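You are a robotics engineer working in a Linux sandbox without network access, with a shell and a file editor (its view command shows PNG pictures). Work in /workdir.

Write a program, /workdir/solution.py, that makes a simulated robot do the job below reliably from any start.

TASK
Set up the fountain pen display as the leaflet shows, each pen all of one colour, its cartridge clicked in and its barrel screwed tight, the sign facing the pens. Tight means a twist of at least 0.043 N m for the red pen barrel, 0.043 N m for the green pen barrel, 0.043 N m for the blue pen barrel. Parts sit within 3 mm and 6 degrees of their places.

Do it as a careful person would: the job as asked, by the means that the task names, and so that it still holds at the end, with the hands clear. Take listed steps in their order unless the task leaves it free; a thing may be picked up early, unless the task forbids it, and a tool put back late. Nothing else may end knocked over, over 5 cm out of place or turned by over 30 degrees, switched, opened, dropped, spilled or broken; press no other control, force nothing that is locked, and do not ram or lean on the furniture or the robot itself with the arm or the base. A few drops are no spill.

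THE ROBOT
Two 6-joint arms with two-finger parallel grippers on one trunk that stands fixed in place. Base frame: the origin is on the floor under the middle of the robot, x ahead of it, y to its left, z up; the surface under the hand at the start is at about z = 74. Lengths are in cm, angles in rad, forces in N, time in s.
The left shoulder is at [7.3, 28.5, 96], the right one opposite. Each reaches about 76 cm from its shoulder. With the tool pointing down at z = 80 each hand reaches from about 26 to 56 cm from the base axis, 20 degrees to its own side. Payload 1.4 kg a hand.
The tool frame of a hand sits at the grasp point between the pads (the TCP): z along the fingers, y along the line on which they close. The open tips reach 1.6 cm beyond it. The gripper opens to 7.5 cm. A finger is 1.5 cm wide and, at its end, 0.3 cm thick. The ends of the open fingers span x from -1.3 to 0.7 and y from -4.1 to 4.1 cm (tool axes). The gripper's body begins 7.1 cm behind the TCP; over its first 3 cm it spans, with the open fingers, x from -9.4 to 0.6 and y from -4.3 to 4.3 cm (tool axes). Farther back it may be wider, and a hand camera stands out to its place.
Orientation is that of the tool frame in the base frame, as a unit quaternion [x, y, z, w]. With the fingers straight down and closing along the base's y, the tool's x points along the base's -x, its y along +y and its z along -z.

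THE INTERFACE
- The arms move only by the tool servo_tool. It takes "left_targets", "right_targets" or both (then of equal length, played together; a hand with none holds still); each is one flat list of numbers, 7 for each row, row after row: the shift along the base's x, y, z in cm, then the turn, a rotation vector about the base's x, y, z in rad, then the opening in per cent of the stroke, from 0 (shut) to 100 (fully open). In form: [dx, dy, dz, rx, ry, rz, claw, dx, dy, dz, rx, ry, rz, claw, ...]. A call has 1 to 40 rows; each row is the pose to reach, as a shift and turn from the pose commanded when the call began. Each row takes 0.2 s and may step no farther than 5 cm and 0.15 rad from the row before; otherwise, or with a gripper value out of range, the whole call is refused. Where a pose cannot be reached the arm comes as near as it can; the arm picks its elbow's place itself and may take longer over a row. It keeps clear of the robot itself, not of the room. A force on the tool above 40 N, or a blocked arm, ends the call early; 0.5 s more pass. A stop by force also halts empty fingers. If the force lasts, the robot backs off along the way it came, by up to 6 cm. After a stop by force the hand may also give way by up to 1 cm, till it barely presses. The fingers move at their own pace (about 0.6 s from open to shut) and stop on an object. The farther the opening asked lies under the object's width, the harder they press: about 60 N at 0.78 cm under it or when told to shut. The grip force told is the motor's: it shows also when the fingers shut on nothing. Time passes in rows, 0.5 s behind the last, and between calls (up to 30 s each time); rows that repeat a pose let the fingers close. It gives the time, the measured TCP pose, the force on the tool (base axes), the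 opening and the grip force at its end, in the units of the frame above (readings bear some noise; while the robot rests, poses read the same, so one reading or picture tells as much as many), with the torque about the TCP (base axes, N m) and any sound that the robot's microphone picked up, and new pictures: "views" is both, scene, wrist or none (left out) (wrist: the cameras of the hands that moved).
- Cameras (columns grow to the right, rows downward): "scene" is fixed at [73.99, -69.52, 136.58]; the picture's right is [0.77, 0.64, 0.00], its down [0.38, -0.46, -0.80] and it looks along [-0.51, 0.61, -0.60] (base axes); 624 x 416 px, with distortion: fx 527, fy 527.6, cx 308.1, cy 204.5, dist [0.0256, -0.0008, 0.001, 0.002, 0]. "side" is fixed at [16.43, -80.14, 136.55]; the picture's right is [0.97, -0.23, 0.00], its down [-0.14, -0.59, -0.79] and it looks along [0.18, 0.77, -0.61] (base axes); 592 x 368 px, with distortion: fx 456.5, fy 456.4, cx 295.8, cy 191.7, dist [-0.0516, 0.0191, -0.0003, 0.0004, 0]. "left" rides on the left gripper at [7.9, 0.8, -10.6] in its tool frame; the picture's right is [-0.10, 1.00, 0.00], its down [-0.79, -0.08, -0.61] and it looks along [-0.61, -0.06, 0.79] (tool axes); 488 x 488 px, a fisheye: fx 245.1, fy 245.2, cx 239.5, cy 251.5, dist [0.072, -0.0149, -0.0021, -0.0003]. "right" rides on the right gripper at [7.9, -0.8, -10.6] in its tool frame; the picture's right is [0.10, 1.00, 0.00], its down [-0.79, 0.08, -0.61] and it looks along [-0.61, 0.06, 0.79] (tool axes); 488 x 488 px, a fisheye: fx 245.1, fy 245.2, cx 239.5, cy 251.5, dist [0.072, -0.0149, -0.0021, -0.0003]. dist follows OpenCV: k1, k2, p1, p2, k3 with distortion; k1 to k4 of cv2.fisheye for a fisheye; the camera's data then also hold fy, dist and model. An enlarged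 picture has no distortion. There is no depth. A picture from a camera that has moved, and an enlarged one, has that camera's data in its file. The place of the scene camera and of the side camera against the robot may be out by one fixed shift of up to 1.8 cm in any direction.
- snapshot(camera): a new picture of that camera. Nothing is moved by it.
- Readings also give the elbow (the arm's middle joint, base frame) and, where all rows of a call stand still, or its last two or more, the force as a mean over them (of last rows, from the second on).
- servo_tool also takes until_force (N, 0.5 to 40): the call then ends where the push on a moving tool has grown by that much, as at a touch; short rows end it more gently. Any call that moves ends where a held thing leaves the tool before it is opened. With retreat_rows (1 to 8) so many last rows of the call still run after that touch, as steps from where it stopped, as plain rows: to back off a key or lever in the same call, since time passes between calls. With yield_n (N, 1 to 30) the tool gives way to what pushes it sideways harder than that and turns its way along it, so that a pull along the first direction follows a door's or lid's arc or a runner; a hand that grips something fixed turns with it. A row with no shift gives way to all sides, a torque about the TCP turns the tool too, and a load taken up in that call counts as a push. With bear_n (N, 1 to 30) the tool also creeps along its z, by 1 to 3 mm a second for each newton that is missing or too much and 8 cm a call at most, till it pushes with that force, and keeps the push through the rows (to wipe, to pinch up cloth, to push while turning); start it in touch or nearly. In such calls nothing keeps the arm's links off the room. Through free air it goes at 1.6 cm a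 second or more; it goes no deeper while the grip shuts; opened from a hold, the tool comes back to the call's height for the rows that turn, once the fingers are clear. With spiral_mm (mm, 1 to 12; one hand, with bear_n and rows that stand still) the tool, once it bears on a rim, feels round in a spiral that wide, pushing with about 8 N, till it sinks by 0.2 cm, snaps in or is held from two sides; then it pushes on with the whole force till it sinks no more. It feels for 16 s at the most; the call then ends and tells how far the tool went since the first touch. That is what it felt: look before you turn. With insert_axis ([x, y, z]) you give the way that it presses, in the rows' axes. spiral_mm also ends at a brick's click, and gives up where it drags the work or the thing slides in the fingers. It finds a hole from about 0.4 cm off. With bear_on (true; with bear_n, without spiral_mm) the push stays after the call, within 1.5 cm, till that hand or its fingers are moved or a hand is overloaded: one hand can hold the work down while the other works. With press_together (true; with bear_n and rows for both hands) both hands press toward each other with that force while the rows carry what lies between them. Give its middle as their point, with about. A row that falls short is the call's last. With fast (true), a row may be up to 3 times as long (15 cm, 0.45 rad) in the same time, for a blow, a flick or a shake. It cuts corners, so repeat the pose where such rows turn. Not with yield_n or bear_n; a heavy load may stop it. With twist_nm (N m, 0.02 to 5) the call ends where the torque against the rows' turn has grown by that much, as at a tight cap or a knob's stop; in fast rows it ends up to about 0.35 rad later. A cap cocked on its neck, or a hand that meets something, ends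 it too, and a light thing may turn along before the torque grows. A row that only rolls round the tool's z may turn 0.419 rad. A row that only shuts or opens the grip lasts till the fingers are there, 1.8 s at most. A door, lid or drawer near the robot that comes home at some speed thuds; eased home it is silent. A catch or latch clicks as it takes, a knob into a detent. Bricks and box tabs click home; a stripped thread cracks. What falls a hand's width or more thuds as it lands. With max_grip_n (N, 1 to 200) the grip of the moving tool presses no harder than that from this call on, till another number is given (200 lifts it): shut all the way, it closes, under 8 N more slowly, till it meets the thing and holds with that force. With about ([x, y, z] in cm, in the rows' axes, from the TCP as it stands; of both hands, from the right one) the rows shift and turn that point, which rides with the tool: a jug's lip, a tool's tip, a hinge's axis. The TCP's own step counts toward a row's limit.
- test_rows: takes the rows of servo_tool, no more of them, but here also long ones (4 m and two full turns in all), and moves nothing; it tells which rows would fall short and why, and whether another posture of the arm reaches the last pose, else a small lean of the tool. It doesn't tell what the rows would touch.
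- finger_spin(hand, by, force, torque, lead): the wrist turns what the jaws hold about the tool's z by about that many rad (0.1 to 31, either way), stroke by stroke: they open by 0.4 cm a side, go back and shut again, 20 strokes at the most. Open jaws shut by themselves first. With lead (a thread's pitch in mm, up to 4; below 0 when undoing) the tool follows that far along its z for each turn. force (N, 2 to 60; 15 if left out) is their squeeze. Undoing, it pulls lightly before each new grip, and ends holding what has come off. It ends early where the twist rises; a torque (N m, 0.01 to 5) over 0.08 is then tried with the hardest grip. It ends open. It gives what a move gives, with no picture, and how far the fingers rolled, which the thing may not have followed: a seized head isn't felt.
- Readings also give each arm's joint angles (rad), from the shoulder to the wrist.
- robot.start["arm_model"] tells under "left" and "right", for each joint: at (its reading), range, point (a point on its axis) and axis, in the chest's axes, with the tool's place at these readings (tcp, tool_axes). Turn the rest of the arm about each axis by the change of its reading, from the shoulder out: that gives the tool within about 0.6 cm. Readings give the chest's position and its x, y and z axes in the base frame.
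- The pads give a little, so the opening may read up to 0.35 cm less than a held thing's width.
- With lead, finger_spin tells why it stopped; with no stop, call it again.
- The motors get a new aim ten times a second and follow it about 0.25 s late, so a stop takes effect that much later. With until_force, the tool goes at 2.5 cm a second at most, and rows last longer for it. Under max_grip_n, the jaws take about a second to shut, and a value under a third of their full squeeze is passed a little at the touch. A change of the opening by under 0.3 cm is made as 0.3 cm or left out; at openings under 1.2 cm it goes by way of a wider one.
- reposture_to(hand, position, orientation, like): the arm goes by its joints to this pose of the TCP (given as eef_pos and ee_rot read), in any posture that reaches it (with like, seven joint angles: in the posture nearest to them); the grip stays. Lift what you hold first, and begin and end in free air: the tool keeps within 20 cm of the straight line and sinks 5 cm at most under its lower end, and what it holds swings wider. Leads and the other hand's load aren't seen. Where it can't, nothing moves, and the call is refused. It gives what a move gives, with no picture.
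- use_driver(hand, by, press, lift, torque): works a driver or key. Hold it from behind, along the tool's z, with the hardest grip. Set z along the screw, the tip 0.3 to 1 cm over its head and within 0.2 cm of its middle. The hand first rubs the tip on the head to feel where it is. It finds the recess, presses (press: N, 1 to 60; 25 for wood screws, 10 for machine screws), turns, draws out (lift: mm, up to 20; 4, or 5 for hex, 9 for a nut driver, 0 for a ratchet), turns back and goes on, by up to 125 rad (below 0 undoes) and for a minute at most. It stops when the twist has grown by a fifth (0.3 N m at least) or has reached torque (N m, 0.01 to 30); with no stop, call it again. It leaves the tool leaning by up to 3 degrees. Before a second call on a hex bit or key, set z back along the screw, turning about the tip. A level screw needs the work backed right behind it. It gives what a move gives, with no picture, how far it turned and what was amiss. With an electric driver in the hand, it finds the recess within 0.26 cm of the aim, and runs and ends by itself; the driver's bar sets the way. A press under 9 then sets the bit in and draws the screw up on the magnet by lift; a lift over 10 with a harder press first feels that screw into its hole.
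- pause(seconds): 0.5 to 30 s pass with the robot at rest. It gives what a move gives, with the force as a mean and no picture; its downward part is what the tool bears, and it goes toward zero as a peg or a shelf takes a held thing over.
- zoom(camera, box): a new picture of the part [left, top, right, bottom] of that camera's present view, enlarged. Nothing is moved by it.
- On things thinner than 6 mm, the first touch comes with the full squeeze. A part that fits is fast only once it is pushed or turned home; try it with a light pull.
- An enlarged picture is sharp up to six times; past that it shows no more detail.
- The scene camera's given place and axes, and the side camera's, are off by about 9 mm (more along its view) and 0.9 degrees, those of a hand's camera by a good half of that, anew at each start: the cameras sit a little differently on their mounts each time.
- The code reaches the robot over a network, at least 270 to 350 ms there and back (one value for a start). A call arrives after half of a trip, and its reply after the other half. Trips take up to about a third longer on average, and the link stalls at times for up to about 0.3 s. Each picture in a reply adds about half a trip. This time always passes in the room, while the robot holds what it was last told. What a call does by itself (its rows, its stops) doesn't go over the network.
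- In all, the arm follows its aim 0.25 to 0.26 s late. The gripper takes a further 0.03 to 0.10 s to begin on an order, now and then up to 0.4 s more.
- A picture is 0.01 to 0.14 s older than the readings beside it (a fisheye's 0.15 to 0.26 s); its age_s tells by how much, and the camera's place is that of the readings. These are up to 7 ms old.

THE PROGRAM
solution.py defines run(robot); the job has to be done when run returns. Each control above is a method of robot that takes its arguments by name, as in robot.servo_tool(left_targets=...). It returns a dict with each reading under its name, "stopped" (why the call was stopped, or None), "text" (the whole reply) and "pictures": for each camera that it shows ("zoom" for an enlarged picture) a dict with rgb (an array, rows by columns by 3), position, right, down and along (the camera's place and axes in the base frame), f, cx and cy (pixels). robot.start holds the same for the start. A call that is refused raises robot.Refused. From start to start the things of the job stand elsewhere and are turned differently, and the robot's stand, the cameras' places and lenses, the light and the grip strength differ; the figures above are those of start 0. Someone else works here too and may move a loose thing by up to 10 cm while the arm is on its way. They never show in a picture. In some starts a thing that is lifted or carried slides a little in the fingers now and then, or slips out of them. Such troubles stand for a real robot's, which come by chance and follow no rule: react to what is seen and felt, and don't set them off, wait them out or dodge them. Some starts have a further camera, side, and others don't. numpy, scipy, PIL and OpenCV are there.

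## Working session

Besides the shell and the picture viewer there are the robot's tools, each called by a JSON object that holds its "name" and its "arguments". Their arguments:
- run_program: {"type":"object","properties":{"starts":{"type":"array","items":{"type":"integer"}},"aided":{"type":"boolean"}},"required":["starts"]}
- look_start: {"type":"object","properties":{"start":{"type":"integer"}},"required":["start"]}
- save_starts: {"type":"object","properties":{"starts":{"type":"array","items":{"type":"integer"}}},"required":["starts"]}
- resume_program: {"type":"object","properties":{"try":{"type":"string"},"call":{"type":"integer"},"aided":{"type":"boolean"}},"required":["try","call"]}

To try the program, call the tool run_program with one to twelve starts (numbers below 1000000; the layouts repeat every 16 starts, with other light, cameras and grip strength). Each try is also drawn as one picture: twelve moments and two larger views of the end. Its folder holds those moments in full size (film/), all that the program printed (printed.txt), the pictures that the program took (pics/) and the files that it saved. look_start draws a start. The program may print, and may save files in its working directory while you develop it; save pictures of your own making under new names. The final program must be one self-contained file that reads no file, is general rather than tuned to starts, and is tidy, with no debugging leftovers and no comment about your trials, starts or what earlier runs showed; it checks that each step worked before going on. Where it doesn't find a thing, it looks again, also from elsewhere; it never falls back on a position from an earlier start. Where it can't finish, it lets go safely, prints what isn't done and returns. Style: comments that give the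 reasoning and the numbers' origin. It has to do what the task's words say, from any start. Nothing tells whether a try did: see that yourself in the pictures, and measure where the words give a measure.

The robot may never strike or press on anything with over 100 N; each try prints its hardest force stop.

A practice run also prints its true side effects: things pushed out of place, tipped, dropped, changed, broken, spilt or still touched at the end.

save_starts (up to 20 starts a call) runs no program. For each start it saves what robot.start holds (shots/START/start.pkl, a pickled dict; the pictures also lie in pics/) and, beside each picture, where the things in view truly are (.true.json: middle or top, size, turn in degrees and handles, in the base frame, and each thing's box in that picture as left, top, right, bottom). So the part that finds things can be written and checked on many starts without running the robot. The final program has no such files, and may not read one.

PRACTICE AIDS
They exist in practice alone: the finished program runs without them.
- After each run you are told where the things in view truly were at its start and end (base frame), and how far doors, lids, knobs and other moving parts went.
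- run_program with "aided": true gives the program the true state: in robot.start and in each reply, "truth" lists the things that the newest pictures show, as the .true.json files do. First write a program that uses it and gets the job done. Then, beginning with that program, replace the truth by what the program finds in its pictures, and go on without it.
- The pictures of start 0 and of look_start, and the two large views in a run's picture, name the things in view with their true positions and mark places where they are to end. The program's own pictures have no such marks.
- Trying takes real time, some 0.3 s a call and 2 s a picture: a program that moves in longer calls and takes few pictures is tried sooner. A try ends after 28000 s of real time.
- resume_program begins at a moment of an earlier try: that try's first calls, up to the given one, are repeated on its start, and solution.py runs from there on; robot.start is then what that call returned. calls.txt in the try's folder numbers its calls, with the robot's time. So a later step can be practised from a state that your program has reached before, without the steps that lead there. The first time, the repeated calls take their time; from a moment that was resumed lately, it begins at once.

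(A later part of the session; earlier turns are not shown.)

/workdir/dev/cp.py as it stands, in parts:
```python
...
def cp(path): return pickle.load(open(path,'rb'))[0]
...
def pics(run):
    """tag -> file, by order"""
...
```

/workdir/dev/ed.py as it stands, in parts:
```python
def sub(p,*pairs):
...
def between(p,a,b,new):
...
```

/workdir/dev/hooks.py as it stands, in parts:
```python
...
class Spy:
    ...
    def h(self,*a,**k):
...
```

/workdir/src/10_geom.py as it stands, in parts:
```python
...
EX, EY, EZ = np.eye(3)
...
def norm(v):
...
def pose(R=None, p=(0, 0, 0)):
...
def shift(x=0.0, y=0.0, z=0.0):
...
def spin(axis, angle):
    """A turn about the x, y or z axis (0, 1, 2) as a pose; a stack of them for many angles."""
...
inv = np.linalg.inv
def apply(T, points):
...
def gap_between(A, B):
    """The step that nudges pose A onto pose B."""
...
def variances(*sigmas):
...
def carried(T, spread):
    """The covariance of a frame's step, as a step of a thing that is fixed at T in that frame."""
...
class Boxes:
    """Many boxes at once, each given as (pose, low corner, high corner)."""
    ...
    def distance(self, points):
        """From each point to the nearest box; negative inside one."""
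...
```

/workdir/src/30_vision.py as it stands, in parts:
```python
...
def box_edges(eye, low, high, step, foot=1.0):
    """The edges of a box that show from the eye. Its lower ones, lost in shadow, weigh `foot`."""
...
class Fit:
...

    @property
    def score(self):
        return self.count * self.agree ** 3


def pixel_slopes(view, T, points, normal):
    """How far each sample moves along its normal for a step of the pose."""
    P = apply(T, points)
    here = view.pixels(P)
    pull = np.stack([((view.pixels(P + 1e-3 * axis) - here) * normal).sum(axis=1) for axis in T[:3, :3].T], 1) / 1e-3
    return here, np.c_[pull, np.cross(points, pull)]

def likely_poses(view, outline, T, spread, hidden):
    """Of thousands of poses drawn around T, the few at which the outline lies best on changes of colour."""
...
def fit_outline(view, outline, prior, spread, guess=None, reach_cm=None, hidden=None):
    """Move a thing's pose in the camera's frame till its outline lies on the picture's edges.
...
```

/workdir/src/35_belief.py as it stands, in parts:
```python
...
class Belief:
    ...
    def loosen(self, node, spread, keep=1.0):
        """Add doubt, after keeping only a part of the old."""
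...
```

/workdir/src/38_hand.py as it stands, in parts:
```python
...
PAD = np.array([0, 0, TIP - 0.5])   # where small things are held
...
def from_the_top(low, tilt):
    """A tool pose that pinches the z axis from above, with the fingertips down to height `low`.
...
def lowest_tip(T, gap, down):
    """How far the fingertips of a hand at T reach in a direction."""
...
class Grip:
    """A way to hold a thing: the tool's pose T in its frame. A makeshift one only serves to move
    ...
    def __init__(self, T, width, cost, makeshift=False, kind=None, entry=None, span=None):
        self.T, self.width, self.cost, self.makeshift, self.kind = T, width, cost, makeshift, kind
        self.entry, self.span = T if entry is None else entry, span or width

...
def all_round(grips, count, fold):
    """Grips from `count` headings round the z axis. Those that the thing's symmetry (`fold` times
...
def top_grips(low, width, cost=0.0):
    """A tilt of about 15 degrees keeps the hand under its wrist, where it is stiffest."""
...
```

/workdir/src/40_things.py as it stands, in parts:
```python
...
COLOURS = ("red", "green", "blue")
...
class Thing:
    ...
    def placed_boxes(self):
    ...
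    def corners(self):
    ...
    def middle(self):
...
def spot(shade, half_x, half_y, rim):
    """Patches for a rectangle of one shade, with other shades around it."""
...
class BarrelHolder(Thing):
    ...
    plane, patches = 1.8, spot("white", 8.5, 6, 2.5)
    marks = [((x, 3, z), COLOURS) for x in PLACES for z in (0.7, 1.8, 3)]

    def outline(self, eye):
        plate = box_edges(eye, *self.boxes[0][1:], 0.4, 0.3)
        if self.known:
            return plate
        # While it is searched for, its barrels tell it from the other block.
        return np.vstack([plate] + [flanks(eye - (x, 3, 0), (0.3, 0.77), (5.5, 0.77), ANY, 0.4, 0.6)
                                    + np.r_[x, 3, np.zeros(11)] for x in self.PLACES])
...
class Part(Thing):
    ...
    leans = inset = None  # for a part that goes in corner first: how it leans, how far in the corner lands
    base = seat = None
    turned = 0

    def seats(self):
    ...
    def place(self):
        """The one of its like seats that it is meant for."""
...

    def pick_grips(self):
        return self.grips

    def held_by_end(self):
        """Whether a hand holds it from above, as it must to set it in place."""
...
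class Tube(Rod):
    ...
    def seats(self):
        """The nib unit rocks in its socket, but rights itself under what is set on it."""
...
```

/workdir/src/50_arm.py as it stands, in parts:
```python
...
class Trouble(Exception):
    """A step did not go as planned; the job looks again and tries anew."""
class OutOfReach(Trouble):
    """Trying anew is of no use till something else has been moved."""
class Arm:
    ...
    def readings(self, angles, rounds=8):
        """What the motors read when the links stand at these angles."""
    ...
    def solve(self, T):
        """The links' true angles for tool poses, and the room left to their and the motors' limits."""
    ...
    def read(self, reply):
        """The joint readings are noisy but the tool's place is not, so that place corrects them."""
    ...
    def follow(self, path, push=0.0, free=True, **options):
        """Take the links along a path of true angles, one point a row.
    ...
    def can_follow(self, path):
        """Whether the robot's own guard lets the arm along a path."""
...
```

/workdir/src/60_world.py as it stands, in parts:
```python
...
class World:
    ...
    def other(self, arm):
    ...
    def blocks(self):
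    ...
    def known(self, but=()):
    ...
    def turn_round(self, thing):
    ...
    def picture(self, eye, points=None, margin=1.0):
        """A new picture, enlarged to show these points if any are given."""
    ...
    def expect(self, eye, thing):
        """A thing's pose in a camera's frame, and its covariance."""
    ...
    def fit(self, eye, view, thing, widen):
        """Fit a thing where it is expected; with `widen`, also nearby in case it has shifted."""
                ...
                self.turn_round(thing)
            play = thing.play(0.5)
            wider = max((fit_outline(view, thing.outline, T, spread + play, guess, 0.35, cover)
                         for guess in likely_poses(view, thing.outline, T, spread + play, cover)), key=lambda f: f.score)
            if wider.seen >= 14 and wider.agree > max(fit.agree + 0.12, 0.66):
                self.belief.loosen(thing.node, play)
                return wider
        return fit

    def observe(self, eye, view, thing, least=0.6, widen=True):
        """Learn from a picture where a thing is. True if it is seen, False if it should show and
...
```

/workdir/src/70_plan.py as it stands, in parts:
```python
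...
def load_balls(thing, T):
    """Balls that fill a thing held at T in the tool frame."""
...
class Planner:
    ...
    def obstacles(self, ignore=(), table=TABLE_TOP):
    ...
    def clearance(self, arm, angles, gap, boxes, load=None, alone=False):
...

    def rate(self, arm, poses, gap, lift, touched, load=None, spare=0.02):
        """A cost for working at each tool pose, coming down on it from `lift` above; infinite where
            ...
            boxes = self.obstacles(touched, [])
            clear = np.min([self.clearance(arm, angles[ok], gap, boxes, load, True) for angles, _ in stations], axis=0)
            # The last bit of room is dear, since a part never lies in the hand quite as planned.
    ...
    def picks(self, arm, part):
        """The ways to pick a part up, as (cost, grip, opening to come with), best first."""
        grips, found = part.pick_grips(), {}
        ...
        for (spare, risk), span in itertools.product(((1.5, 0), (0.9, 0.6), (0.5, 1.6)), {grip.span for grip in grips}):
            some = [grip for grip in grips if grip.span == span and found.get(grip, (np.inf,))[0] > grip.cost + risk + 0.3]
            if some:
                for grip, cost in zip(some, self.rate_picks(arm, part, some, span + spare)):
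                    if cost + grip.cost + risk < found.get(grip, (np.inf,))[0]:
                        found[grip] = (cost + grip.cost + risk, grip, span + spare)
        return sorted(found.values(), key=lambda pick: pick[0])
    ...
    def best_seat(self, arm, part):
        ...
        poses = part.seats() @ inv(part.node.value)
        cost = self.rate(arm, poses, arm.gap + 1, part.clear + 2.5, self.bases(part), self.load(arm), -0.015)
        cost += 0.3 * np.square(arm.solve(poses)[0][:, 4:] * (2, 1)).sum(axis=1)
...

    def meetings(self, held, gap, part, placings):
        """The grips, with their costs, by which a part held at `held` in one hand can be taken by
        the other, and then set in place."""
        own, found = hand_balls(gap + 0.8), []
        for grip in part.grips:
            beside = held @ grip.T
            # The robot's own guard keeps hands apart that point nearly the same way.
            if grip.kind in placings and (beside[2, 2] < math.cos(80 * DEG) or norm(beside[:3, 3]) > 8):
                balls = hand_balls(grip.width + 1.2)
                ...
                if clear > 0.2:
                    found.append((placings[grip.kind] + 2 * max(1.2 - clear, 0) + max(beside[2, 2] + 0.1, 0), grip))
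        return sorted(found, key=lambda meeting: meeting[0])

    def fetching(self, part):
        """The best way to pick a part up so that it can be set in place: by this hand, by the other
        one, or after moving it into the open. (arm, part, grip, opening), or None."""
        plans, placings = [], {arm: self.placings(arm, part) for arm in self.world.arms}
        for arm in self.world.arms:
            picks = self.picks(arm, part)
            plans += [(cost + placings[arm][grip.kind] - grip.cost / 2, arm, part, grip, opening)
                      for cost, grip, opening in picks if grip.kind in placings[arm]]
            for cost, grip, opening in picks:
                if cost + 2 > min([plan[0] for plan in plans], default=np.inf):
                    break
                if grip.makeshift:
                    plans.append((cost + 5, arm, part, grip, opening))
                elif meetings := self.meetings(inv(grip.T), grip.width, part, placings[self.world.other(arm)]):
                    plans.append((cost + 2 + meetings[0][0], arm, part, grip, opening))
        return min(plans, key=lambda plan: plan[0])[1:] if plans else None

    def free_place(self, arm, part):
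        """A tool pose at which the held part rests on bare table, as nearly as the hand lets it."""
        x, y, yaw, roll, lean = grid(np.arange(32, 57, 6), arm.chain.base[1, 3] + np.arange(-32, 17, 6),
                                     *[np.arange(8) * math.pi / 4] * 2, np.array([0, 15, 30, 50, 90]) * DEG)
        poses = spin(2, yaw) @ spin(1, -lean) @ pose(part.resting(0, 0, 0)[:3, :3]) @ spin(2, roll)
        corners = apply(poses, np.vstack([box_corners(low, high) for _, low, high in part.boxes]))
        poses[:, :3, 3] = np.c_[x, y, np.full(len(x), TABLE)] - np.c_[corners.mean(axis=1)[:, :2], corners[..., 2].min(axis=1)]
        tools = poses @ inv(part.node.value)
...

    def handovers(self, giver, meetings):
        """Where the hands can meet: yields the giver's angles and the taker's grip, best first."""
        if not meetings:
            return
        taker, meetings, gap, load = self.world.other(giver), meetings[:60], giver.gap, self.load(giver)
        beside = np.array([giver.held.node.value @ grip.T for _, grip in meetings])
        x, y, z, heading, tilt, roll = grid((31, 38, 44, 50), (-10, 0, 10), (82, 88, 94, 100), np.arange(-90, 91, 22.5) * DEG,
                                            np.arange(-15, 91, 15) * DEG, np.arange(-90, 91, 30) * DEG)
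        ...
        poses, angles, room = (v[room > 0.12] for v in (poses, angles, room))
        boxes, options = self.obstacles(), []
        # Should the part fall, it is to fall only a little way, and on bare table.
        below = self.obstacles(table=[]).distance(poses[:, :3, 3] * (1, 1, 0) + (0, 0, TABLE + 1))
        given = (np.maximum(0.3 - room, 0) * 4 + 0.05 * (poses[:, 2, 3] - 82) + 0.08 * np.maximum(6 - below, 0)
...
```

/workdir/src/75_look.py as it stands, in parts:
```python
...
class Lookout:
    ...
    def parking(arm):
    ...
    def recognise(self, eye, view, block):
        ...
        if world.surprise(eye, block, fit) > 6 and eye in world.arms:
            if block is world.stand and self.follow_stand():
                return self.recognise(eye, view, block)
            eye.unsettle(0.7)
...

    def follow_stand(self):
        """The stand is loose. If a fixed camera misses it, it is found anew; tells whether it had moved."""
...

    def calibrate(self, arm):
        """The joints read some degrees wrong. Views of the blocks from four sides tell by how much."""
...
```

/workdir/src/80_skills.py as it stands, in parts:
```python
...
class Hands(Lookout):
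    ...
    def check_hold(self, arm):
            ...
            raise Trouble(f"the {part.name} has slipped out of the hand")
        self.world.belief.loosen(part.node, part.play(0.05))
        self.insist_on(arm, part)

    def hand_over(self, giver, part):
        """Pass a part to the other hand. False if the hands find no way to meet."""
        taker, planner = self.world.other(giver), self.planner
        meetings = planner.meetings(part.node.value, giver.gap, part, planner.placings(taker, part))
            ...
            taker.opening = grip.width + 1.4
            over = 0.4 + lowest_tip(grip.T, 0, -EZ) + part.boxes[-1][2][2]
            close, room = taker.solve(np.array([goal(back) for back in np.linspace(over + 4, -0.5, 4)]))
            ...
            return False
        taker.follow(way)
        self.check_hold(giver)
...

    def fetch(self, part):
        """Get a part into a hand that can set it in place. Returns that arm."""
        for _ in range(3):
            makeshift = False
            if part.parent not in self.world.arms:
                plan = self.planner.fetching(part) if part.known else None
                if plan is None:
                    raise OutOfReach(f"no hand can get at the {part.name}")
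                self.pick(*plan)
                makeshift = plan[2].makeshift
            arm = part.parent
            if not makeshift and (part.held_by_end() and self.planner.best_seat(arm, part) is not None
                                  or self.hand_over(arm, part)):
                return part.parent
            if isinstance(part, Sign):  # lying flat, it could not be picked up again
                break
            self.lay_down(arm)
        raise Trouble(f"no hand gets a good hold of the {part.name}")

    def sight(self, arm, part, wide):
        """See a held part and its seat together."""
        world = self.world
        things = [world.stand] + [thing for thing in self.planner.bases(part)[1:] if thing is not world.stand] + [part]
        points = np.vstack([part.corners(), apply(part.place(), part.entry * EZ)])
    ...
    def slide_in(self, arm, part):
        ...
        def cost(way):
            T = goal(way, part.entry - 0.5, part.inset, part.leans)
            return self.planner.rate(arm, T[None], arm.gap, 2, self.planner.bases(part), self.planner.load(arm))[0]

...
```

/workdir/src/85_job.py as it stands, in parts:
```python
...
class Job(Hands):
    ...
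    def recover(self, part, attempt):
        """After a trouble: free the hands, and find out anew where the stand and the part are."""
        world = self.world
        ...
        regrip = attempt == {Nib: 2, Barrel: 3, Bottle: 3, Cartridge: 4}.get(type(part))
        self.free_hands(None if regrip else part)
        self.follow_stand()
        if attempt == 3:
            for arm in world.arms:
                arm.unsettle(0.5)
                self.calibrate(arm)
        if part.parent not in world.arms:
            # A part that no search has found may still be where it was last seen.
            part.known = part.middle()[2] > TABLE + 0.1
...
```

```bash
cd /workdir; ls runs/030_start104/ov | awk -F_ '$1>=696 && $1<=731' | tr '\n' ' '; cat > dev/t5.py <<'EOF'
exec(open('/workdir/dev/cp.py').read())
P=pics('/workdir/runs/030_start104')
for k in P:
    if 690<int(k[:4])<735: print(k,P[k])
EOF
python dev/t5.py | tail -22; dev/V 030_start104 3 0.8 699 700 702 709 713 730
```

```text
0696_left.jpg 0699_left.jpg 0700_right.jpg 0702_right.jpg 0709_scene.jpg 0713_left.jpg 0716_left.jpg 0717_right.jpg 0719_right.jpg 0721_right.jpg 0725_right.jpg 0728_right.jpg 0729_right.jpg 0730_scene.jpg 0731_side.jpg 0694_left /workdir/runs/030_start104/pics/755_zoom.png
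0696_left /workdir/runs/030_start104/pics/757_zoom.png
0699_left /workdir/runs/030_start104/pics/760_zoom.png
0700_right /workdir/runs/030_start104/pics/761_zoom.png
0702_right /workdir/runs/030_start104/pics/763_zoom.png
0709_scene /workdir/runs/030_start104/pics/771_zoom.png
0713_left /workdir/runs/030_start104/pics/775_zoom.png
0716_left /workdir/runs/030_start104/pics/778_zoom.png
0717_right /workdir/runs/030_start104/pics/779_zoom.png
0719_right /workdir/runs/030_start104/pics/781_zoom.png
0721_right /workdir/runs/030_start104/pics/783_zoom.png
0725_right /workdir/runs/030_start104/pics/787_zoom.png
0728_right /workdir/runs/030_start104/pics/790_zoom.png
0729_right /workdir/runs/030_start104/pics/791_zoom.png
0730_scene /workdir/runs/030_start104/pics/792_zoom.png
0731_side /workdir/runs/030_start104/pics/793_zoom.png
0733_right /workdir/runs/030_start104/pics/795_zoom.png
0734_scene /workdir/runs/030_start104/pics/796_zoom.png
```

View /workdir/dev/a.png

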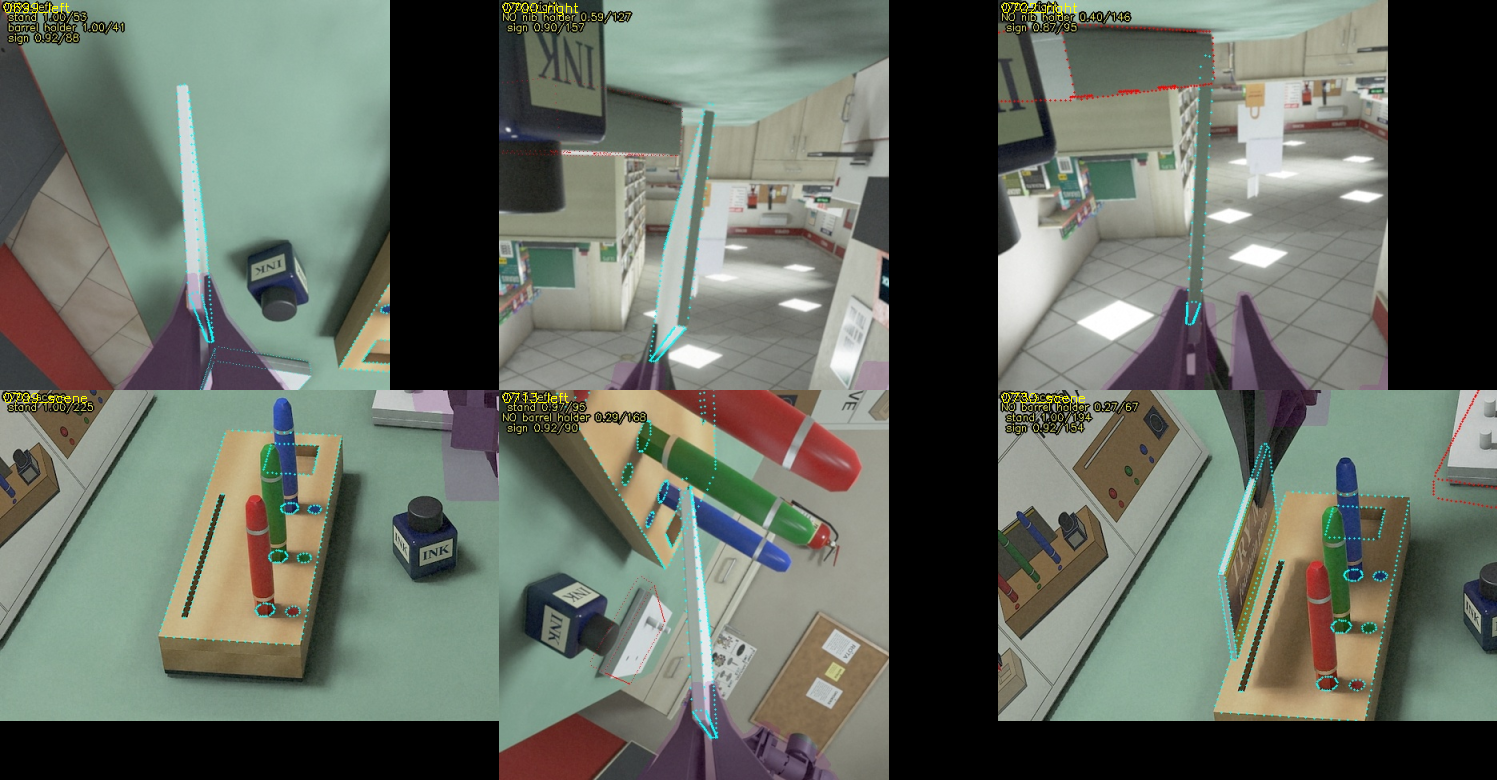

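```bash
cd /workdir; cp -r src /tmp/src_030; cat > /tmp/e.py <<'EOF'
exec(open('/workdir/dev/ed.py').read())
# --- the widened fit may also blame an arm
sub('60','''            play = thing.play(0.5)
            wider = max((fit_outline(view, thing.outline, T, spread + play, guess, 0.35, cover)
                         for guess in likely_poses(view, thing.outline, T, spread + play, cover)), key=lambda f: f.score)
            if wider.seen >= 14 and wider.agree > max(fit.agree + 0.12, 0.66):
                self.belief.loosen(thing.node, play)
                return wider
        return fit
''','''            before = self.belief.P.copy()
            self.belief.loosen(thing.node, thing.play(0.5))
            # Near the end of its reach, an arm can as well be a centimetre from where it is taken to be.
            for arm in self.arms:
                if thing.parent is arm is not eye or arm is eye and thing in self.blocks():
                    self.belief.loosen(arm.drift, variances(*4 * arm.DRIFT))
            spread = self.expect(eye, thing)[1]
            wider = max((fit_outline(view, thing.outline, T, spread, guess, 0.35, cover)
                         for guess in likely_poses(view, thing.outline, T, spread, cover)), key=lambda f: f.score)
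            if wider.seen >= 14 and wider.agree > max(fit.agree + 0.12, 0.66):
                return wider
            self.belief.P = before
        return fit
''')
# --- sign
sub('40','''    def pick_grips(self):
        """Out of easy reach it is pinched askew''','''    # Held by its lower edge, it leaves the other hand room for any of these.
    passing_grips = all_round([Grip(shift(x, 0, 7.5) @ spin(0, math.pi) @ grip.T, 0.4, grip.cost + 6)
                               for x in (-4, 0, 4) for grip in top_grips(5.3, 0.4)[::2]], 2, 1)

    def play(self, size):
        """Flat between the pads, it can hardly but slide and swivel in its own plane."""
        if not isinstance(self.parent, Arm):
            return super().play(size)
        flex = min(size, 0.12)
        return carried(shift(*-PAD) @ self.node.value, variances(size, flex, size, flex / 6, size / 3, flex / 6))

    def pick_grips(self):
        """Out of easy reach it is pinched askew''')
sub('40','''    base = seat = None
    turned = 0
''','''    passing_grips = []    # by which one hand holds it while the other changes its grip
    base = seat = None
    turned = 0
''')
sub('40','''    marks = [((x, 3, z), COLOURS) for x in PLACES for z in (0.7, 1.8, 3)]

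    def outline(self, eye):
        plate = box_edges(eye, *self.boxes[0][1:], 0.4, 0.3)
        if self.known:
            return plate
        # While it is searched for, its barrels tell it from the other block.
''','''
    @property
    def marks(self):
        """Till it has been found, its barrels tell it from the other block."""
        return [] if self.known else [((x, 3, z), COLOURS) for x in self.PLACES for z in (0.7, 1.8, 3)]

    def outline(self, eye):
        plate = box_edges(eye, *self.boxes[0][1:], 0.4, 0.3)
        if self.known:
            return plate
''')
# --- planning
sub('70','''        for grip in part.grips:
            beside = held @ grip.T
''','''        for grip in part.grips + part.passing_grips:
            beside = held @ grip.T
''')
sub('70','''    def meetings(self, held, gap, part, placings):
        """The grips, with their costs, by which a part held at `held` in one hand can be taken by
        the other, and then set in place."""''','''    def meetings(self, held, gap, part, wanted):
        """The grips of the `wanted` kinds, with their costs, by which a part held at `held` in one
        hand can be taken by the other."""''')
sub('70','if grip.kind in placings and (beside','if grip.kind in wanted and (beside')
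sub('70','found.append((placings[grip.kind] + 2','found.append((wanted[grip.kind] + 2')
between('70','    def fetching(self, part):','    def free_place(','''    def fetching(self, part):
        """The best way to pick a part up so that it can be set in place: by this hand, by the other
        one, or after a change of grip. (arm, part, grip, opening), or None."""
        plans, placings = [], {arm: self.placings(arm, part) for arm in self.world.arms}
        for arm in self.world.arms:
            picks = self.picks(arm, part)
            plans += [(cost + placings[arm][grip.kind] - grip.cost / 2, arm, part, grip, opening)
                      for cost, grip, opening in picks if grip.kind in placings[arm]]
            for cost, grip, opening in picks:
                best = min([plan[0] for plan in plans], default=np.inf)
                if cost + 2 > best:
                    break
                if grip.makeshift or part.passing_grips:
                    plans.append((cost + (5 if grip.makeshift else 14), arm, part, grip, opening))
                meetings = [] if grip.makeshift else self.meetings(inv(grip.T), grip.width, part, placings[self.world.other(arm)])
                if meetings and cost + 2 + meetings[0][0] < best:
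                    # So large a part leaves the hands few places to meet, and a slide in the fingers may spoil those.
                    count = len(list(itertools.islice(self.handovers(arm, part, inv(grip.T), grip.width, meetings), 60))
                                ) if isinstance(part, Sign) else 60
                    if count:
                        plans.append((cost + 2 + meetings[0][0] + (60 - count) / 20, arm, part, grip, opening))
        return min(plans, key=lambda plan: plan[0])[1:] if plans else None

''')
sub('70','''    def handovers(self, giver, meetings):
        """Where the hands can meet: yields the giver's angles and the taker's grip, best first."""
        if not meetings:
            return
        taker, meetings, gap, load = self.world.other(giver), meetings[:60], giver.gap, self.load(giver)
        beside = np.array([giver.held.node.value @ grip.T for _, grip in meetings])
''','''    def handovers(self, giver, part, held, gap, meetings):
        """Where the hands can meet: yields the giver's angles and the taker's grip, best first."""
        if not meetings:
            return
        taker, meetings, load = self.world.other(giver), meetings[:60], load_balls(part, held)
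        beside = np.array([held @ grip.T for _, grip in meetings])
''')
sub('70','boxes, options = self.obstacles(), []\n','boxes, options = self.obstacles([part]), []\n')
sub('70','below = self.obstacles(table=[]).distance(poses','below = self.obstacles([part], []).distance(poses')
# --- skills
between('80','    def hand_over(self, giver, part):','        taker.follow(way)','''    def hand_over(self, giver, part, wanted):
        """Pass a part to the other hand, in a grip of the `wanted` kinds. False if the hands find no way to meet."""
        taker, planner = self.world.other(giver), self.planner
        meetings = planner.meetings(part.node.value, giver.gap, part, wanted)
        self.park(taker)
        for angles, grip in itertools.islice(planner.handovers(giver, part, part.node.value, giver.gap, meetings), 0, 120, 15):
            def goal(back):
                return part.pose() @ grip.T @ shift(z=-back)

            self.travel(giver, angles)
            planner.tried.append((giver, giver.pose()))
            self.check_hold(giver)
            taker.opening = grip.width + 1.4
            over = part.depth_of(grip) + 0.4
            close, room = taker.solve(np.array([goal(back) for back in np.linspace(over + 4, -0.5, 4)]))
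            # The part may have been seen to lie otherwise than was planned.
            if room.min() > 0 and planner.clearance(taker, close, taker.opening, planner.obstacles(), None, True).min() > 1:
                way = self.way(taker, close[0])
                if taker.can_follow(np.vstack([way, close])):
                    break
        else:
            return False
''')
between('80','    def fetch(self, part):','    def sight(','''    def fetch(self, part):
        """Get a part into a hand that can set it in place. Returns that arm."""
        world, planner = self.world, self.planner
        for _ in range(5):
            if part.parent not in world.arms:
                plan = planner.fetching(part) if part.known else None
                if plan is None:
                    raise OutOfReach(f"no hand can get at the {part.name}")
                self.pick(*plan)
                if plan[2].makeshift:
                    self.lay_down(part.parent)
                    continue
            arm = part.parent
            if part.held_by_end() and planner.best_seat(arm, part) is not None:
                return arm
            if not (self.hand_over(arm, part, planner.placings(world.other(arm), part))
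                    or self.hand_over(arm, part, {grip.kind: grip.cost for grip in part.passing_grips})):
                if isinstance(part, Sign):  # lying flat, it could not be picked up again
                    break
                self.lay_down(arm)
        raise Trouble(f"no hand gets a good hold of the {part.name}")

''')
sub('80','''        self.world.belief.loosen(part.node, part.play(0.05))
        self.insist_on(arm, part)
''','''        self.world.belief.loosen(part.node, part.play(0.05))
        self.insist_on(arm, part)
        if isinstance(part, Sign):  # the hand's own camera sees it edge on
            for eye in self.world.fixed:
                self.look(eye, [part], margin=3.0)
''')
sub('40','''    def held_by_end(self):''','''    def depth_of(self, grip):
        """How far the fingertips reach in over the end that they come from."""
        if grip in self.passing_grips:
            return lowest_tip(grip.T, 0, EZ)
        return lowest_tip(grip.T, 0, -EZ) + self.boxes[-1][2][2]

    def held_by_end(self):''')
# --- loose blocks
sub('75','''            if block is world.stand and self.follow_stand():''','''            if self.track(block):''')
between('75','    def follow_stand(self):','    def calibrate(','''    def track(self, block):
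        """The blocks are loose. If a fixed camera misses one, it is found anew; tells whether it had moved."""
        world, before = self.world, block.pose()
        for eye in world.fixed:
            if world.observe(eye, world.picture(eye, block.corners(), 3), block, 0.7):
                break
            if self.spot(eye, world.picture(eye), block):
                break
        # The barrel holder's plate looks the same either way round.
        if block is world.barrel_holder and block.pose()[:3, 0] @ before[:3, 0] < 0:
            world.turn_round(block)
        return norm(gap_between(before, block.pose()) * (1, 1, 1, 0, 0, 10)) > 1

''')
sub('85','''        self.free_hands(None if regrip else part)
        self.follow_stand()
''','''        self.free_hands(None if regrip else part)
        for block in world.blocks():
            self.track(block)
''')
sub('85','find out anew where the stand and the part are','find out anew where the blocks and the part are')
sub('85','''        if part.parent not in world.arms:
            # A part that no search''','''        if part.parent in world.arms:
            self.check_hold(part.parent)
        else:
            # A part that no search''')
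sub('85','''        self.follow_stand()
        for part in (*world.barrels''','''        self.track(world.stand)
        for part in (*world.barrels''')
EOF
python /tmp/e.py; grep -n "follow_stand" src/*.py dev/*.py | head; cat dev/ed.py; grep -n "def likely_poses" -A32 src/30_vision.py
```

```text
def sub(p,*pairs):
    import glob
    p=glob.glob('/workdir/src/%s*'%p)[0] if not p.startswith('/') else p
    s=open(p).read()
    for a,b in zip(pairs[::2],pairs[1::2]):
        assert s.count(a)==1,(p,s.count(a),a)
        s=s.replace(a,b)
    open(p,'w').write(s)
def between(p,a,b,new):
    import glob
    p=glob.glob('/workdir/src/%s*'%p)[0] if not p.startswith('/') else p; s=open(p).read()
    assert s.count(a)==1,(p,s.count(a),a)
    i=s.index(a); j=s.index(b,i+1) if b else len(s)
    open(p,'w').write(s[:i]+new+s[j:])
235:def likely_poses(view, outline, T, spread, hidden):
236-    """Of thousands of poses drawn around T, the few at which the outline lies best on changes of colour."""
237-    eye = inv(T)[:3, 3]
238-    edges = outline(eye)
239-    edges = edges[~hidden(edges[:, :3], eye)]
240-    edges = edges[::1 + len(edges) // 120]
241-    steps = np.random.default_rng(0).multivariate_normal(np.zeros(6), spread, 4000, check_valid="ignore")
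242-    poses = np.tile(np.eye(4), (len(steps), 1, 1))
243-    poses[:, :3, :3], poses[:, :3, 3] = Rotation.from_rotvec(steps[:, 3:]).as_matrix(), steps[:, :3]
244-    poses, blur = T @ poses, max(1, round(0.08 * view.f[0] / norm(eye)))
245-    inner, outer = (view.pixels(apply(poses, edges[:, :3] + way * edges[:, 6:9])) for way in (-0.16, 0.16))
246-    change = np.log(view.sample(outer, blur) + 14) - np.log(view.sample(inner, blur) + 14)
247-    # A change of the expected kind says more than just any change.
248-    strength = np.where(edges[:, 9:12].any(axis=1), np.tanh((change * edges[:, 9:12]).sum(axis=2) / 0.4),
249-                        0.5 * np.tanh(np.linalg.norm(change, axis=2) / 0.4))
250-    score = np.where(view.shows(inner) & view.shows(outer), strength, 0.2) @ edges[:, 12]
251-    places, found = view.pixels(apply(poses, edges[::8, :3])), []
252-    for _ in range(5):
253-        found.append(score.argmax())
254-        score[np.linalg.norm(places - places[found[-1]], axis=2).mean(axis=1) < 3 * blur] = -np.inf
255-    return poses[found]
256-
257-
258-def fit_outline(view, outline, prior, spread, guess=None, reach_cm=None, hidden=None):
259-    """Move a thing's pose in the camera's frame till its outline lies on the picture's edges.
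260-
261-    outline(eye) gives the edges seen from a point of the thing's frame. The pose is expected at
262-    `prior` with covariance `spread`. hidden(points, eye) tells which samples other things cover.
263-    """
264-    T = prior if guess is None else guess
265-    # A seventh unknown lets the whole outline swell, as blur and exposure make it do.
266-    stiffness = np.diag(np.r_[np.zeros(6), 1 / 0.4 ** 2])
267-    stiffness[:6, :6] = inv(spread + 1e-10 * np.eye(6))
```

```bash
cd /workdir; cat > /tmp/e.py <<'EOF'
exec(open('/workdir/dev/ed.py').read())
sub('40','''    def depth_of(self, grip):
        """How far the fingertips reach in over the end that they come from."""
        if grip in self.passing_grips:
            return lowest_tip(grip.T, 0, EZ)
        return lowest_tip(grip.T, 0, -EZ) + self.boxes[-1][2][2]

''','')
sub('80','over = part.depth_of(grip) + 0.4','over = 0.4 + lowest_tip(grip.T, 0, -EZ) + part.boxes[-1][2][2]')
sub('40','''    # Held by its lower edge, it leaves the other hand room for any of these.
    passing_grips = all_round([Grip(shift(x, 0, 7.5) @ spin(0, math.pi) @ grip.T, 0.4, grip.cost + 6)
                               for x in (-4, 0, 4) for grip in top_grips(5.3, 0.4)[::2]], 2, 1)
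''','''    # Held by its lower edge or low by a side, it leaves the other hand room for any of these.
    passing_grips = all_round([Grip(shift(x, 0, 2.2) @ spin(1, angle) @ from_the_top(0, tilt), 0.4, abs(tilt) / 30)
                               for x, angle in ((-3, math.pi), (3, math.pi), (-4.8, -math.pi / 2), (4.8, math.pi / 2))
                               for tilt in (-25, 0, 25)], 2, 1)
''')
sub('60','if thing.parent is arm is not eye or arm is eye and thing in self.blocks():','if (thing in self.blocks()) if arm is eye else (thing.parent is arm):')
sub('38','''        self.T, self.width, self.cost, self.makeshift, self.kind = T, width, cost, makeshift, kind
''','''        self.T, self.width, self.cost, self.makeshift, self.kind = T, width, cost, makeshift, kind or self
''')
sub('70','''        """The ways to pick a part up, as (cost, grip, opening to come with), best first."""''','''        """The best way to pick a part up in each kind of grip, as (cost, grip, opening to come with), best first."""''')
sub('70','found.get(grip, (np.inf,))[0] > grip.cost','found.get(grip.kind, (np.inf,))[0] > grip.cost')
sub('70','''< found.get(grip, (np.inf,))[0]:
                        found[grip] =''','''< found.get(grip.kind, (np.inf,))[0]:
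                        found[grip.kind] =''')
EOF
python /tmp/e.py; cat > dev/t4.py <<'EOF'
exec(open('/workdir/dev/cp.py').read())
def nm(g):
    k=g.kind; T=k[0].T; tilt=math.degrees(math.atan2(-T[2,0],-T[2,2])); p=apply(T,(0,0,1.6)); return 'x%.1f,%.1f/t%.0f/k%d'%(p[0],p[2],tilt,k[1])
for f in sorted(glob.glob('/workdir/runs/0[23][09]*/cp_8.pkl'),key=lambda f:int(f.split('start')[1].split('/')[0])%16):
    job=cp(f); w=job.world; pl=job.planner; s=w.sign; n=int(f.split('start')[1].split('/')[0])
    for a in w.arms: a.q=a.readings(job.parking(a)); a.held=None
    if s.parent is not w.nib_holder: print(n,'sign not in holder'); continue
    t=time.time(); plan=pl.fetching(s); t=time.time()-t
    A,_,g,o=plan; line='== %d L%d plan %s %s c%.1f %.1fs:'%(n,n%16,A.name,nm(g),g.cost,t)
    for force in (0,1):
      A,_,g,o=plan
      for step in range(5):
        s.parent=A; s.node.value=inv(g.T); A.held=s; A.gap=0.32; B=w.other(A); B.held=None
        if not(force and step==0) and s.held_by_end() and pl.best_seat(A,s) is not None: line+=' OK'; break
        for wanted in ([] if force and step==0 else [pl.placings(B,s)])+[{g.kind:g.cost for g in s.passing_grips}]:
            m=pl.meetings(s.node.value,0.32,s,wanted); h=list(itertools.islice(pl.handovers(A,s,s.node.value,0.32,m),200))
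            if h: break
        if not h: line+=' STUCK'; break
        g=h[0][1]; A.held=None; A=B; line+=' ->%s %s (m%d h%d)'%(A.name[0],nm(g),len(m),len(h))
      line+='\n      forced:' if not force else ''
    print(line,flush=True)
EOF
timeout 570 python dev/t4.py
```

```text
== 96 L0 plan left x0.4,5.6/t30/k1 c0.2 0.2s: OK
      forced: ->r x-4.8,2.3/t90/k0 (m20 h200) ->l x0.4,5.6/t30/k1 (m25 h200) OK
== 33 L1 plan left x0.2,5.8/t59/k0 c1.6 2.0s: ->r x-5.2,5.7/t38/k1 (m9 h197) OK
      forced: ->r x-4.8,2.3/t90/k1 (m18 h200) ->l x2.9,2.2/t-180/k1 (m16 h200) ->r x0.4,5.6/t30/k1 (m26 h200) OK
== 98 L2 plan left x0.3,5.7/t38/k1 c0.4 0.2s: OK
      forced: ->r x-4.8,2.3/t90/k0 (m18 h200) ->l x0.3,5.7/t38/k1 (m24 h200) OK
34 sign not in holder
== 35 L3 plan left x0.4,5.6/t30/k0 c0.2 0.2s: OK
      forced: ->r x-4.8,2.3/t90/k1 (m20 h200) ->l x0.4,5.6/t30/k0 (m19 h200) OK
== 100 L4 plan left x0.4,5.6/t30/k1 c0.2 0.2s: OK
      forced: ->r x4.8,2.1/t-90/k1 (m20 h200) ->l x-5.1,5.6/t30/k1 (m14 h87) OK
== 101 L5 plan left x3.2,5.8/t59/k0 c1.8 0.2s: OK
      forced: ->r x-4.8,2.3/t90/k1 (m19 h200) ->l x3.2,5.8/t59/k0 (m2 h156) OK
== 102 L6 plan left x-5.3,5.6/t78/k0 c6.9 0.6s: ->r x-2.9,5.3/t-0/k1 (m2 h17) OK
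      forced: ->r x2.9,2.2/t-180/k1 (m16 h200) ->l x-5.1,5.6/t30/k1 (m12 h200) OK
== 38 L6 plan left x-2.7,5.7/t38/k0 c3.2 0.3s: ->r x-4.8,2.3/t90/k1 (m18 h200) ->l x2.9,2.2/t-180/k1 (m16 h200) ->r x0.4,5.6/t30/k0 (m36 h200) OK
      forced: ->r x-4.8,2.3/t90/k1 (m18 h200) ->l x2.9,2.2/t-180/k1 (m16 h200) ->r x0.4,5.6/t30/k0 (m36 h200) OK
== 103 L7 plan left x-2.7,5.7/t45/k0 c4.9 1.6s: ->r x-2.7,5.8/t52/k1 (m10 h200) OK
      forced: ->r x-4.8,2.3/t90/k1 (m18 h200) ->l x2.9,2.2/t-180/k1 (m16 h200) ->r x0.3,5.7/t45/k1 (m18 h200) OK
== 104 L8 plan left x-2.7,5.7/t38/k0 c0.7 0.9s: ->r x-2.8,5.8/t59/k1 (m5 h198) OK
      forced: ->r x-4.8,2.3/t90/k1 (m18 h200) ->l x2.9,2.2/t-180/k1 (m16 h200) ->r x-2.8,5.8/t59/k1 (m5 h200) OK
== 41 L9 plan left x0.3,5.5/t20/k0 c1.5 0.2s: ->r x-4.8,2.3/t90/k1 (m20 h200) ->l x0.3,5.5/t20/k0 (m30 h200) ->r x-4.8,2.3/t90/k1 (m20 h200) ->l x0.3,5.5/t20/k0 (m30 h200) ->r x-4.8,2.3/t90/k1 (m20 h200)
      forced: ->r x-4.8,2.3/t90/k1 (m20 h200) ->l x0.3,5.5/t20/k0 (m30 h200) ->r x-4.8,2.3/t90/k1 (m20 h200) ->l x0.3,5.5/t20/k0 (m30 h200) ->r x-4.8,2.3/t90/k1 (m20 h200)
== 105 L9 plan left x0.3,5.5/t20/k0 c1.5 0.2s: OK
      forced: ->r x-4.8,2.3/t90/k1 (m20 h200) ->l x0.4,5.6/t30/k0 (m29 h200) OK
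== 106 L10 plan left x0.2,5.4/t10/k1 c0.0 0.2s: OK
      forced: ->r x-4.8,2.3/t90/k0 (m18 h200) ->l x0.3,5.5/t20/k1 (m44 h200) OK
== 107 L11 plan left x-5.2,5.7/t38/k0 c2.8 0.2s: OK
      forced: ->r x-4.8,2.3/t90/k1 (m18 h200) ->l x-5.2,5.7/t38/k0 (m13 h200) OK
== 44 L12 plan left x0.4,5.6/t30/k0 c0.2 0.3s: OK
      forced: ->r x-4.8,2.3/t90/k1 (m20 h200) ->l x0.4,5.6/t30/k0 (m11 h200) OK
== 109 L13 plan left x5.3,5.4/t-15/k0 c3.1 0.5s: ->r x-2.8,5.8/t59/k0 (m3 h18) OK
      forced: ->r x2.9,2.2/t-180/k1 (m19 h200) ->l x-2.7,5.8/t52/k1 (m9 h200) OK
== 111 L15 plan left x-5.2,5.5/t20/k1 c2.4 0.3s: OK
      forced: ->r x-4.8,2.3/t90/k0 (m20 h200) ->l x0.3,5.7/t38/k1 (m21 h200) OK
== 47 L15 plan left x-2.7,5.7/t45/k0 c1.0 2.3s: ->r x-2.7,5.8/t52/k1 (m10 h105) OK
      forced: ->r x-4.8,2.3/t90/k1 (m18 h200) ->l x2.9,2.2/t-180/k1 (m16 h200) ->r x0.4,5.6/t30/k1 (m36 h200) OK
```

```bash
cd /workdir; cat > dev/t5.py <<'EOF'
exec(open('/workdir/dev/cp.py').read())
job=cp('/workdir/runs/029_start41/cp_8.pkl'); w=job.world; pl=job.planner; s=w.sign
for a in w.arms: a.q=a.readings(job.parking(a)); a.held=None
A,_,g,o=pl.fetching(s)
print(pl.placings(A,s)[g.kind])
s.parent=A; s.node.value=inv(g.T); A.held=s; A.gap=0.32
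poses=s.seats()@inv(s.node.value)
print(pl.rate(A,poses,1.32,s.clear+2.5,pl.bases(s),pl.load(A),-0.015),pl.rate(A,poses,1.32,s.clear+2.5,pl.bases(s),None,-0.015))
ld=pl.load(A); c=apply(poses[0],ld[:,:3])
for th in w.known():
    print(th.name,th.parent and th.parent.name,th.middle(),(Boxes(th.placed_boxes()).distance(c)-ld[:,3]).min())
EOF
python dev/t5.py
```

```text
0.17474312322592953
[inf] [0.15]
stand None [44.4  -7.54 76.01] -1.3428508141809936
nib holder None [50.34 24.84 75.89] 16.966299881619786
barrel holder None [ 47.52 -34.51  75.  ] 18.850746979398107
leaflet None [ 80.6  -34.3   80.61] 19.799979080838536
sign left [22.4  49.3  95.79] 47.69404112307487
bottle None [33.9 -0.9 77.4] -0.0017484525019164643
red nib unit stand [35.31 -5.15 78.49] 3.7647260328954224
green nib unit stand [40.45 -7.78 78.49] 3.8183497091954712
blue nib unit stand [ 45.63 -10.45  78.46] 3.78880106417594
red cartridge red nib unit [35.31 -5.15 81.73] 4.394193520230628
green cartridge green nib unit [40.43 -7.82 81.72] 4.3769782683080205
blue cartridge blue nib unit [ 45.68 -10.41  81.69] 4.33810173479972
red barrel barrel holder [ 50.4  -35.32  80.2 ] 27.943783631009435
green barrel green nib unit [40.42 -7.87 84.03] 3.7969082495397095
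blue barrel blue nib unit [ 45.71 -10.38  83.99] 3.7069429060643677
```

```bash
cd /workdir; cat > /tmp/e.py <<'EOF'
exec(open('/workdir/dev/ed.py').read())
sub('70','def rate(self, arm, poses, gap, lift, touched, load=None, spare=0.02):','def rate(self, arm, poses, gap, lift, touched, spare=0.02):')
sub('70','self.clearance(arm, angles[ok], gap, boxes, load, True) for angles, _ in stations','self.clearance(arm, angles[ok], gap, boxes, None, True) for angles, _ in stations')
sub('70','self.bases(part), self.load(arm), -0.015)','self.bases(part), -0.015)')
sub('80','self.planner.bases(part), self.planner.load(arm))[0]','self.planner.bases(part))[0]')
EOF
python /tmp/e.py; for r in runs/030_start*; do echo "== $r"; grep -nE "TROUBLE|STOCK|OFF BAD| TW " $r/log.txt | sed 's/  */ /g' | cut -c1-110 | grep -v "good hold of the sign"; done
```

```text
== runs/030_start100
1223: 521 914 STOCK left
1229: 525 924 STOCK left
1250: 531 930 TW 3.16
1345: 562 983 TROUBLE the green barrel rests on the cartridge
1501: 642 1190 STOCK right
1507: 646 1200 STOCK right
1527: 652 1206 TW 3.14
1585: 672 1246 TROUBLE the red barrel rests on the cartridge
1674: 697 1271 TROUBLE the right hand does not get to where it aims
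1822: 776 1486 STOCK right
1828: 780 1497 STOCK right
1848: 786 1504 TW 3.22
1890: 802 1542 TROUBLE the stand is not where it was
2016: 851 1635 TROUBLE cannot find the sign
2029: 856 1642 TROUBLE cannot find the sign
== runs/030_start101
815: 349 598 TROUBLE the right hand does not get to where it aims
1076: 466 880 STOCK left
1082: 470 893 STOCK left
1101: 476 900 TW 3.15
1259: 547 1120 STOCK right
1265: 551 1131 STOCK right
1286: 557 1138 TW 3.12
1479: 643 1381 STOCK left
1485: 647 1392 STOCK left
1504: 653 1398 TW 3.15
== runs/030_start102
199: 98 193 TROUBLE the right hand shut to 1.43 cm on the blue nib unit
1133: 505 922 STOCK left
1139: 509 933 STOCK left
1145: 513 942 STOCK left
1165: 519 948 TW 3.12
1336: 604 1186 STOCK right
1342: 608 1196 STOCK right
1362: 614 1203 TW 3.14
1550: 708 1448 STOCK right
1556: 712 1457 STOCK right
1574: 718 1463 TW 3.22
1735: 775 1580 TROUBLE cannot find the sign
1749: 780 1590 TROUBLE cannot find the sign
== runs/030_start103
149: 77 149 STOCK right
150: 77 149 TROUBLE the right arm did not get there: stopped in row 2 (right hand): the held thing left the to
342: 186 346 STOCK left
650: 327 575 STOCK right
651: 327 575 TROUBLE the right arm did not get there: stopped in row 2 (right hand): the arm was blocked; the 
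773: 384 669 TROUBLE something is in the way of the right hand
985: 481 795 STOCK right
1148: 587 1059 STOCK left
1154: 591 1069 STOCK left
1174: 597 1076 TW 3.11
1332: 666 1213 TROUBLE the green barrel does not go into its place
1528: 772 1466 STOCK left
1534: 776 1476 STOCK left
1540: 780 1484 STOCK left
1560: 786 1490 TW 3.13
1579: 794 1511 TROUBLE something is in the way of the right hand
1774: 872 1653 TROUBLE the blue barrel does not go into its place
1907: 948 1858 STOCK left
1913: 952 1869 STOCK left
1934: 958 1876 TW 3.14
== runs/030_start104
1133: 483 881 STOCK left
1139: 487 890 STOCK left
1160: 493 897 TW 3.12
1354: 576 1125 STOCK right
1360: 580 1136 STOCK right
1381: 586 1143 TW 3.16
1566: 674 1390 STOCK left
1572: 678 1399 STOCK left
1593: 684 1405 TW 3.17
1639: 702 1442 TROUBLE the right arm cannot reach along its way
== runs/030_start105
964: 393 666 OFF BAD blue barrel aside 0.31 height 0.04 + -0.00 lean 2.7
965: 393 666 TROUBLE the blue barrel does not sit right
1027: 437 827 STOCK right
1033: 441 837 STOCK right
1053: 447 844 TW 3.13
1240: 530 1074 STOCK right
1246: 534 1084 STOCK right
1266: 540 1091 TW 3.12
1451: 622 1329 STOCK left
1457: 626 1340 STOCK left
1475: 632 1347 TW 3.16
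== runs/030_start106
1056: 423 765 TROUBLE the red barrel does not go into its place
1227: 502 983 STOCK left
1233: 506 992 STOCK left
1253: 512 998 TW 3.12
1436: 597 1229 STOCK left
1442: 601 1237 STOCK left
1462: 607 1244 TW 3.10
1643: 685 1460 STOCK left
1649: 689 1469 STOCK left
1670: 695 1476 TW 3.10
1754: 732 1538 OFF BAD sign aside 0.77 height -0.55 + 0.00 lean 0.4
1755: 732 1538 TROUBLE the sign does not sit right
1927: 812 1692 TROUBLE the left hand cannot set the bottle in place
== runs/030_start107
147: 68 135 TROUBLE the right hand shut to 0.00 cm on the red nib unit
474: 231 421 TROUBLE the right hand shut to 1.42 cm on the blue nib unit
1101: 487 905 STOCK left
1107: 491 915 STOCK left
1127: 497 921 TW 3.11
1302: 575 1142 STOCK left
1308: 579 1155 STOCK left
1329: 585 1161 TW 3.12
1509: 673 1403 STOCK left
1515: 677 1414 STOCK left
1521: 681 1422 STOCK left
1543: 687 1428 TW 3.12
== runs/030_start109
724: 334 608 TROUBLE the green cartridge does not go into its place
1188: 545 1018 STOCK left
1194: 549 1029 STOCK left
1200: 553 1038 STOCK left
1220: 559 1044 TW 3.14
1413: 652 1299 STOCK right
1419: 656 1309 STOCK right
1435: 662 1316 TW 3.22
1642: 762 1577 STOCK right
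1648: 766 1585 STOCK right
1665: 772 1592 TW 3.15
== runs/030_start111
131: 54 108 STOCK left
132: 54 108 TROUBLE the left arm did not get there: stopped in row 7 (left hand): the held thing left the tool
425: 196 361 TROUBLE the blue nib unit is not where it was
1358: 572 1001 STOCK right
1364: 576 1013 STOCK right
1382: 582 1019 TW 3.16
1576: 677 1274 STOCK left
1582: 681 1288 STOCK left
1588: 685 1296 STOCK left
1594: 689 1304 STOCK left
1613: 695 1311 TW 3.12
1789: 774 1536 STOCK left
1795: 778 1547 STOCK left
1801: 782 1555 STOCK left
1807: 786 1562 STOCK left
1827: 792 1569 TW 3.11
1876: 812 1609 TROUBLE the left arm cannot reach along its way
== runs/030_start96
1112: 506 936 STOCK left
1118: 510 944 STOCK left
1138: 516 951 TW 3.17
1303: 595 1174 STOCK right
1309: 599 1184 STOCK right
1328: 605 1191 TW 3.12
1530: 690 1420 STOCK right
1536: 694 1431 STOCK right
1556: 700 1438 TW 3.15
== runs/030_start98
250: 130 254 TROUBLE the left hand shut to 0.00 cm on the green nib unit
281: 155 298 TROUBLE the left hand shut to 0.00 cm on the green nib unit
1176: 570 1036 STOCK left
1182: 574 1044 STOCK left
1202: 580 1050 TW 3.17
1330: 629 1130 TROUBLE the left hand does not get to where it aims
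1399: 683 1300 STOCK left
1405: 687 1311 STOCK left
1411: 691 1320 STOCK left
1430: 697 1326 TW 3.12
1455: 708 1354 STOCK left
1521: 730 1375 TROUBLE the blue barrel rests on the cartridge
1652: 803 1573 STOCK left
1658: 807 1583 STOCK left
1677: 813 1589 TW 3.18
```

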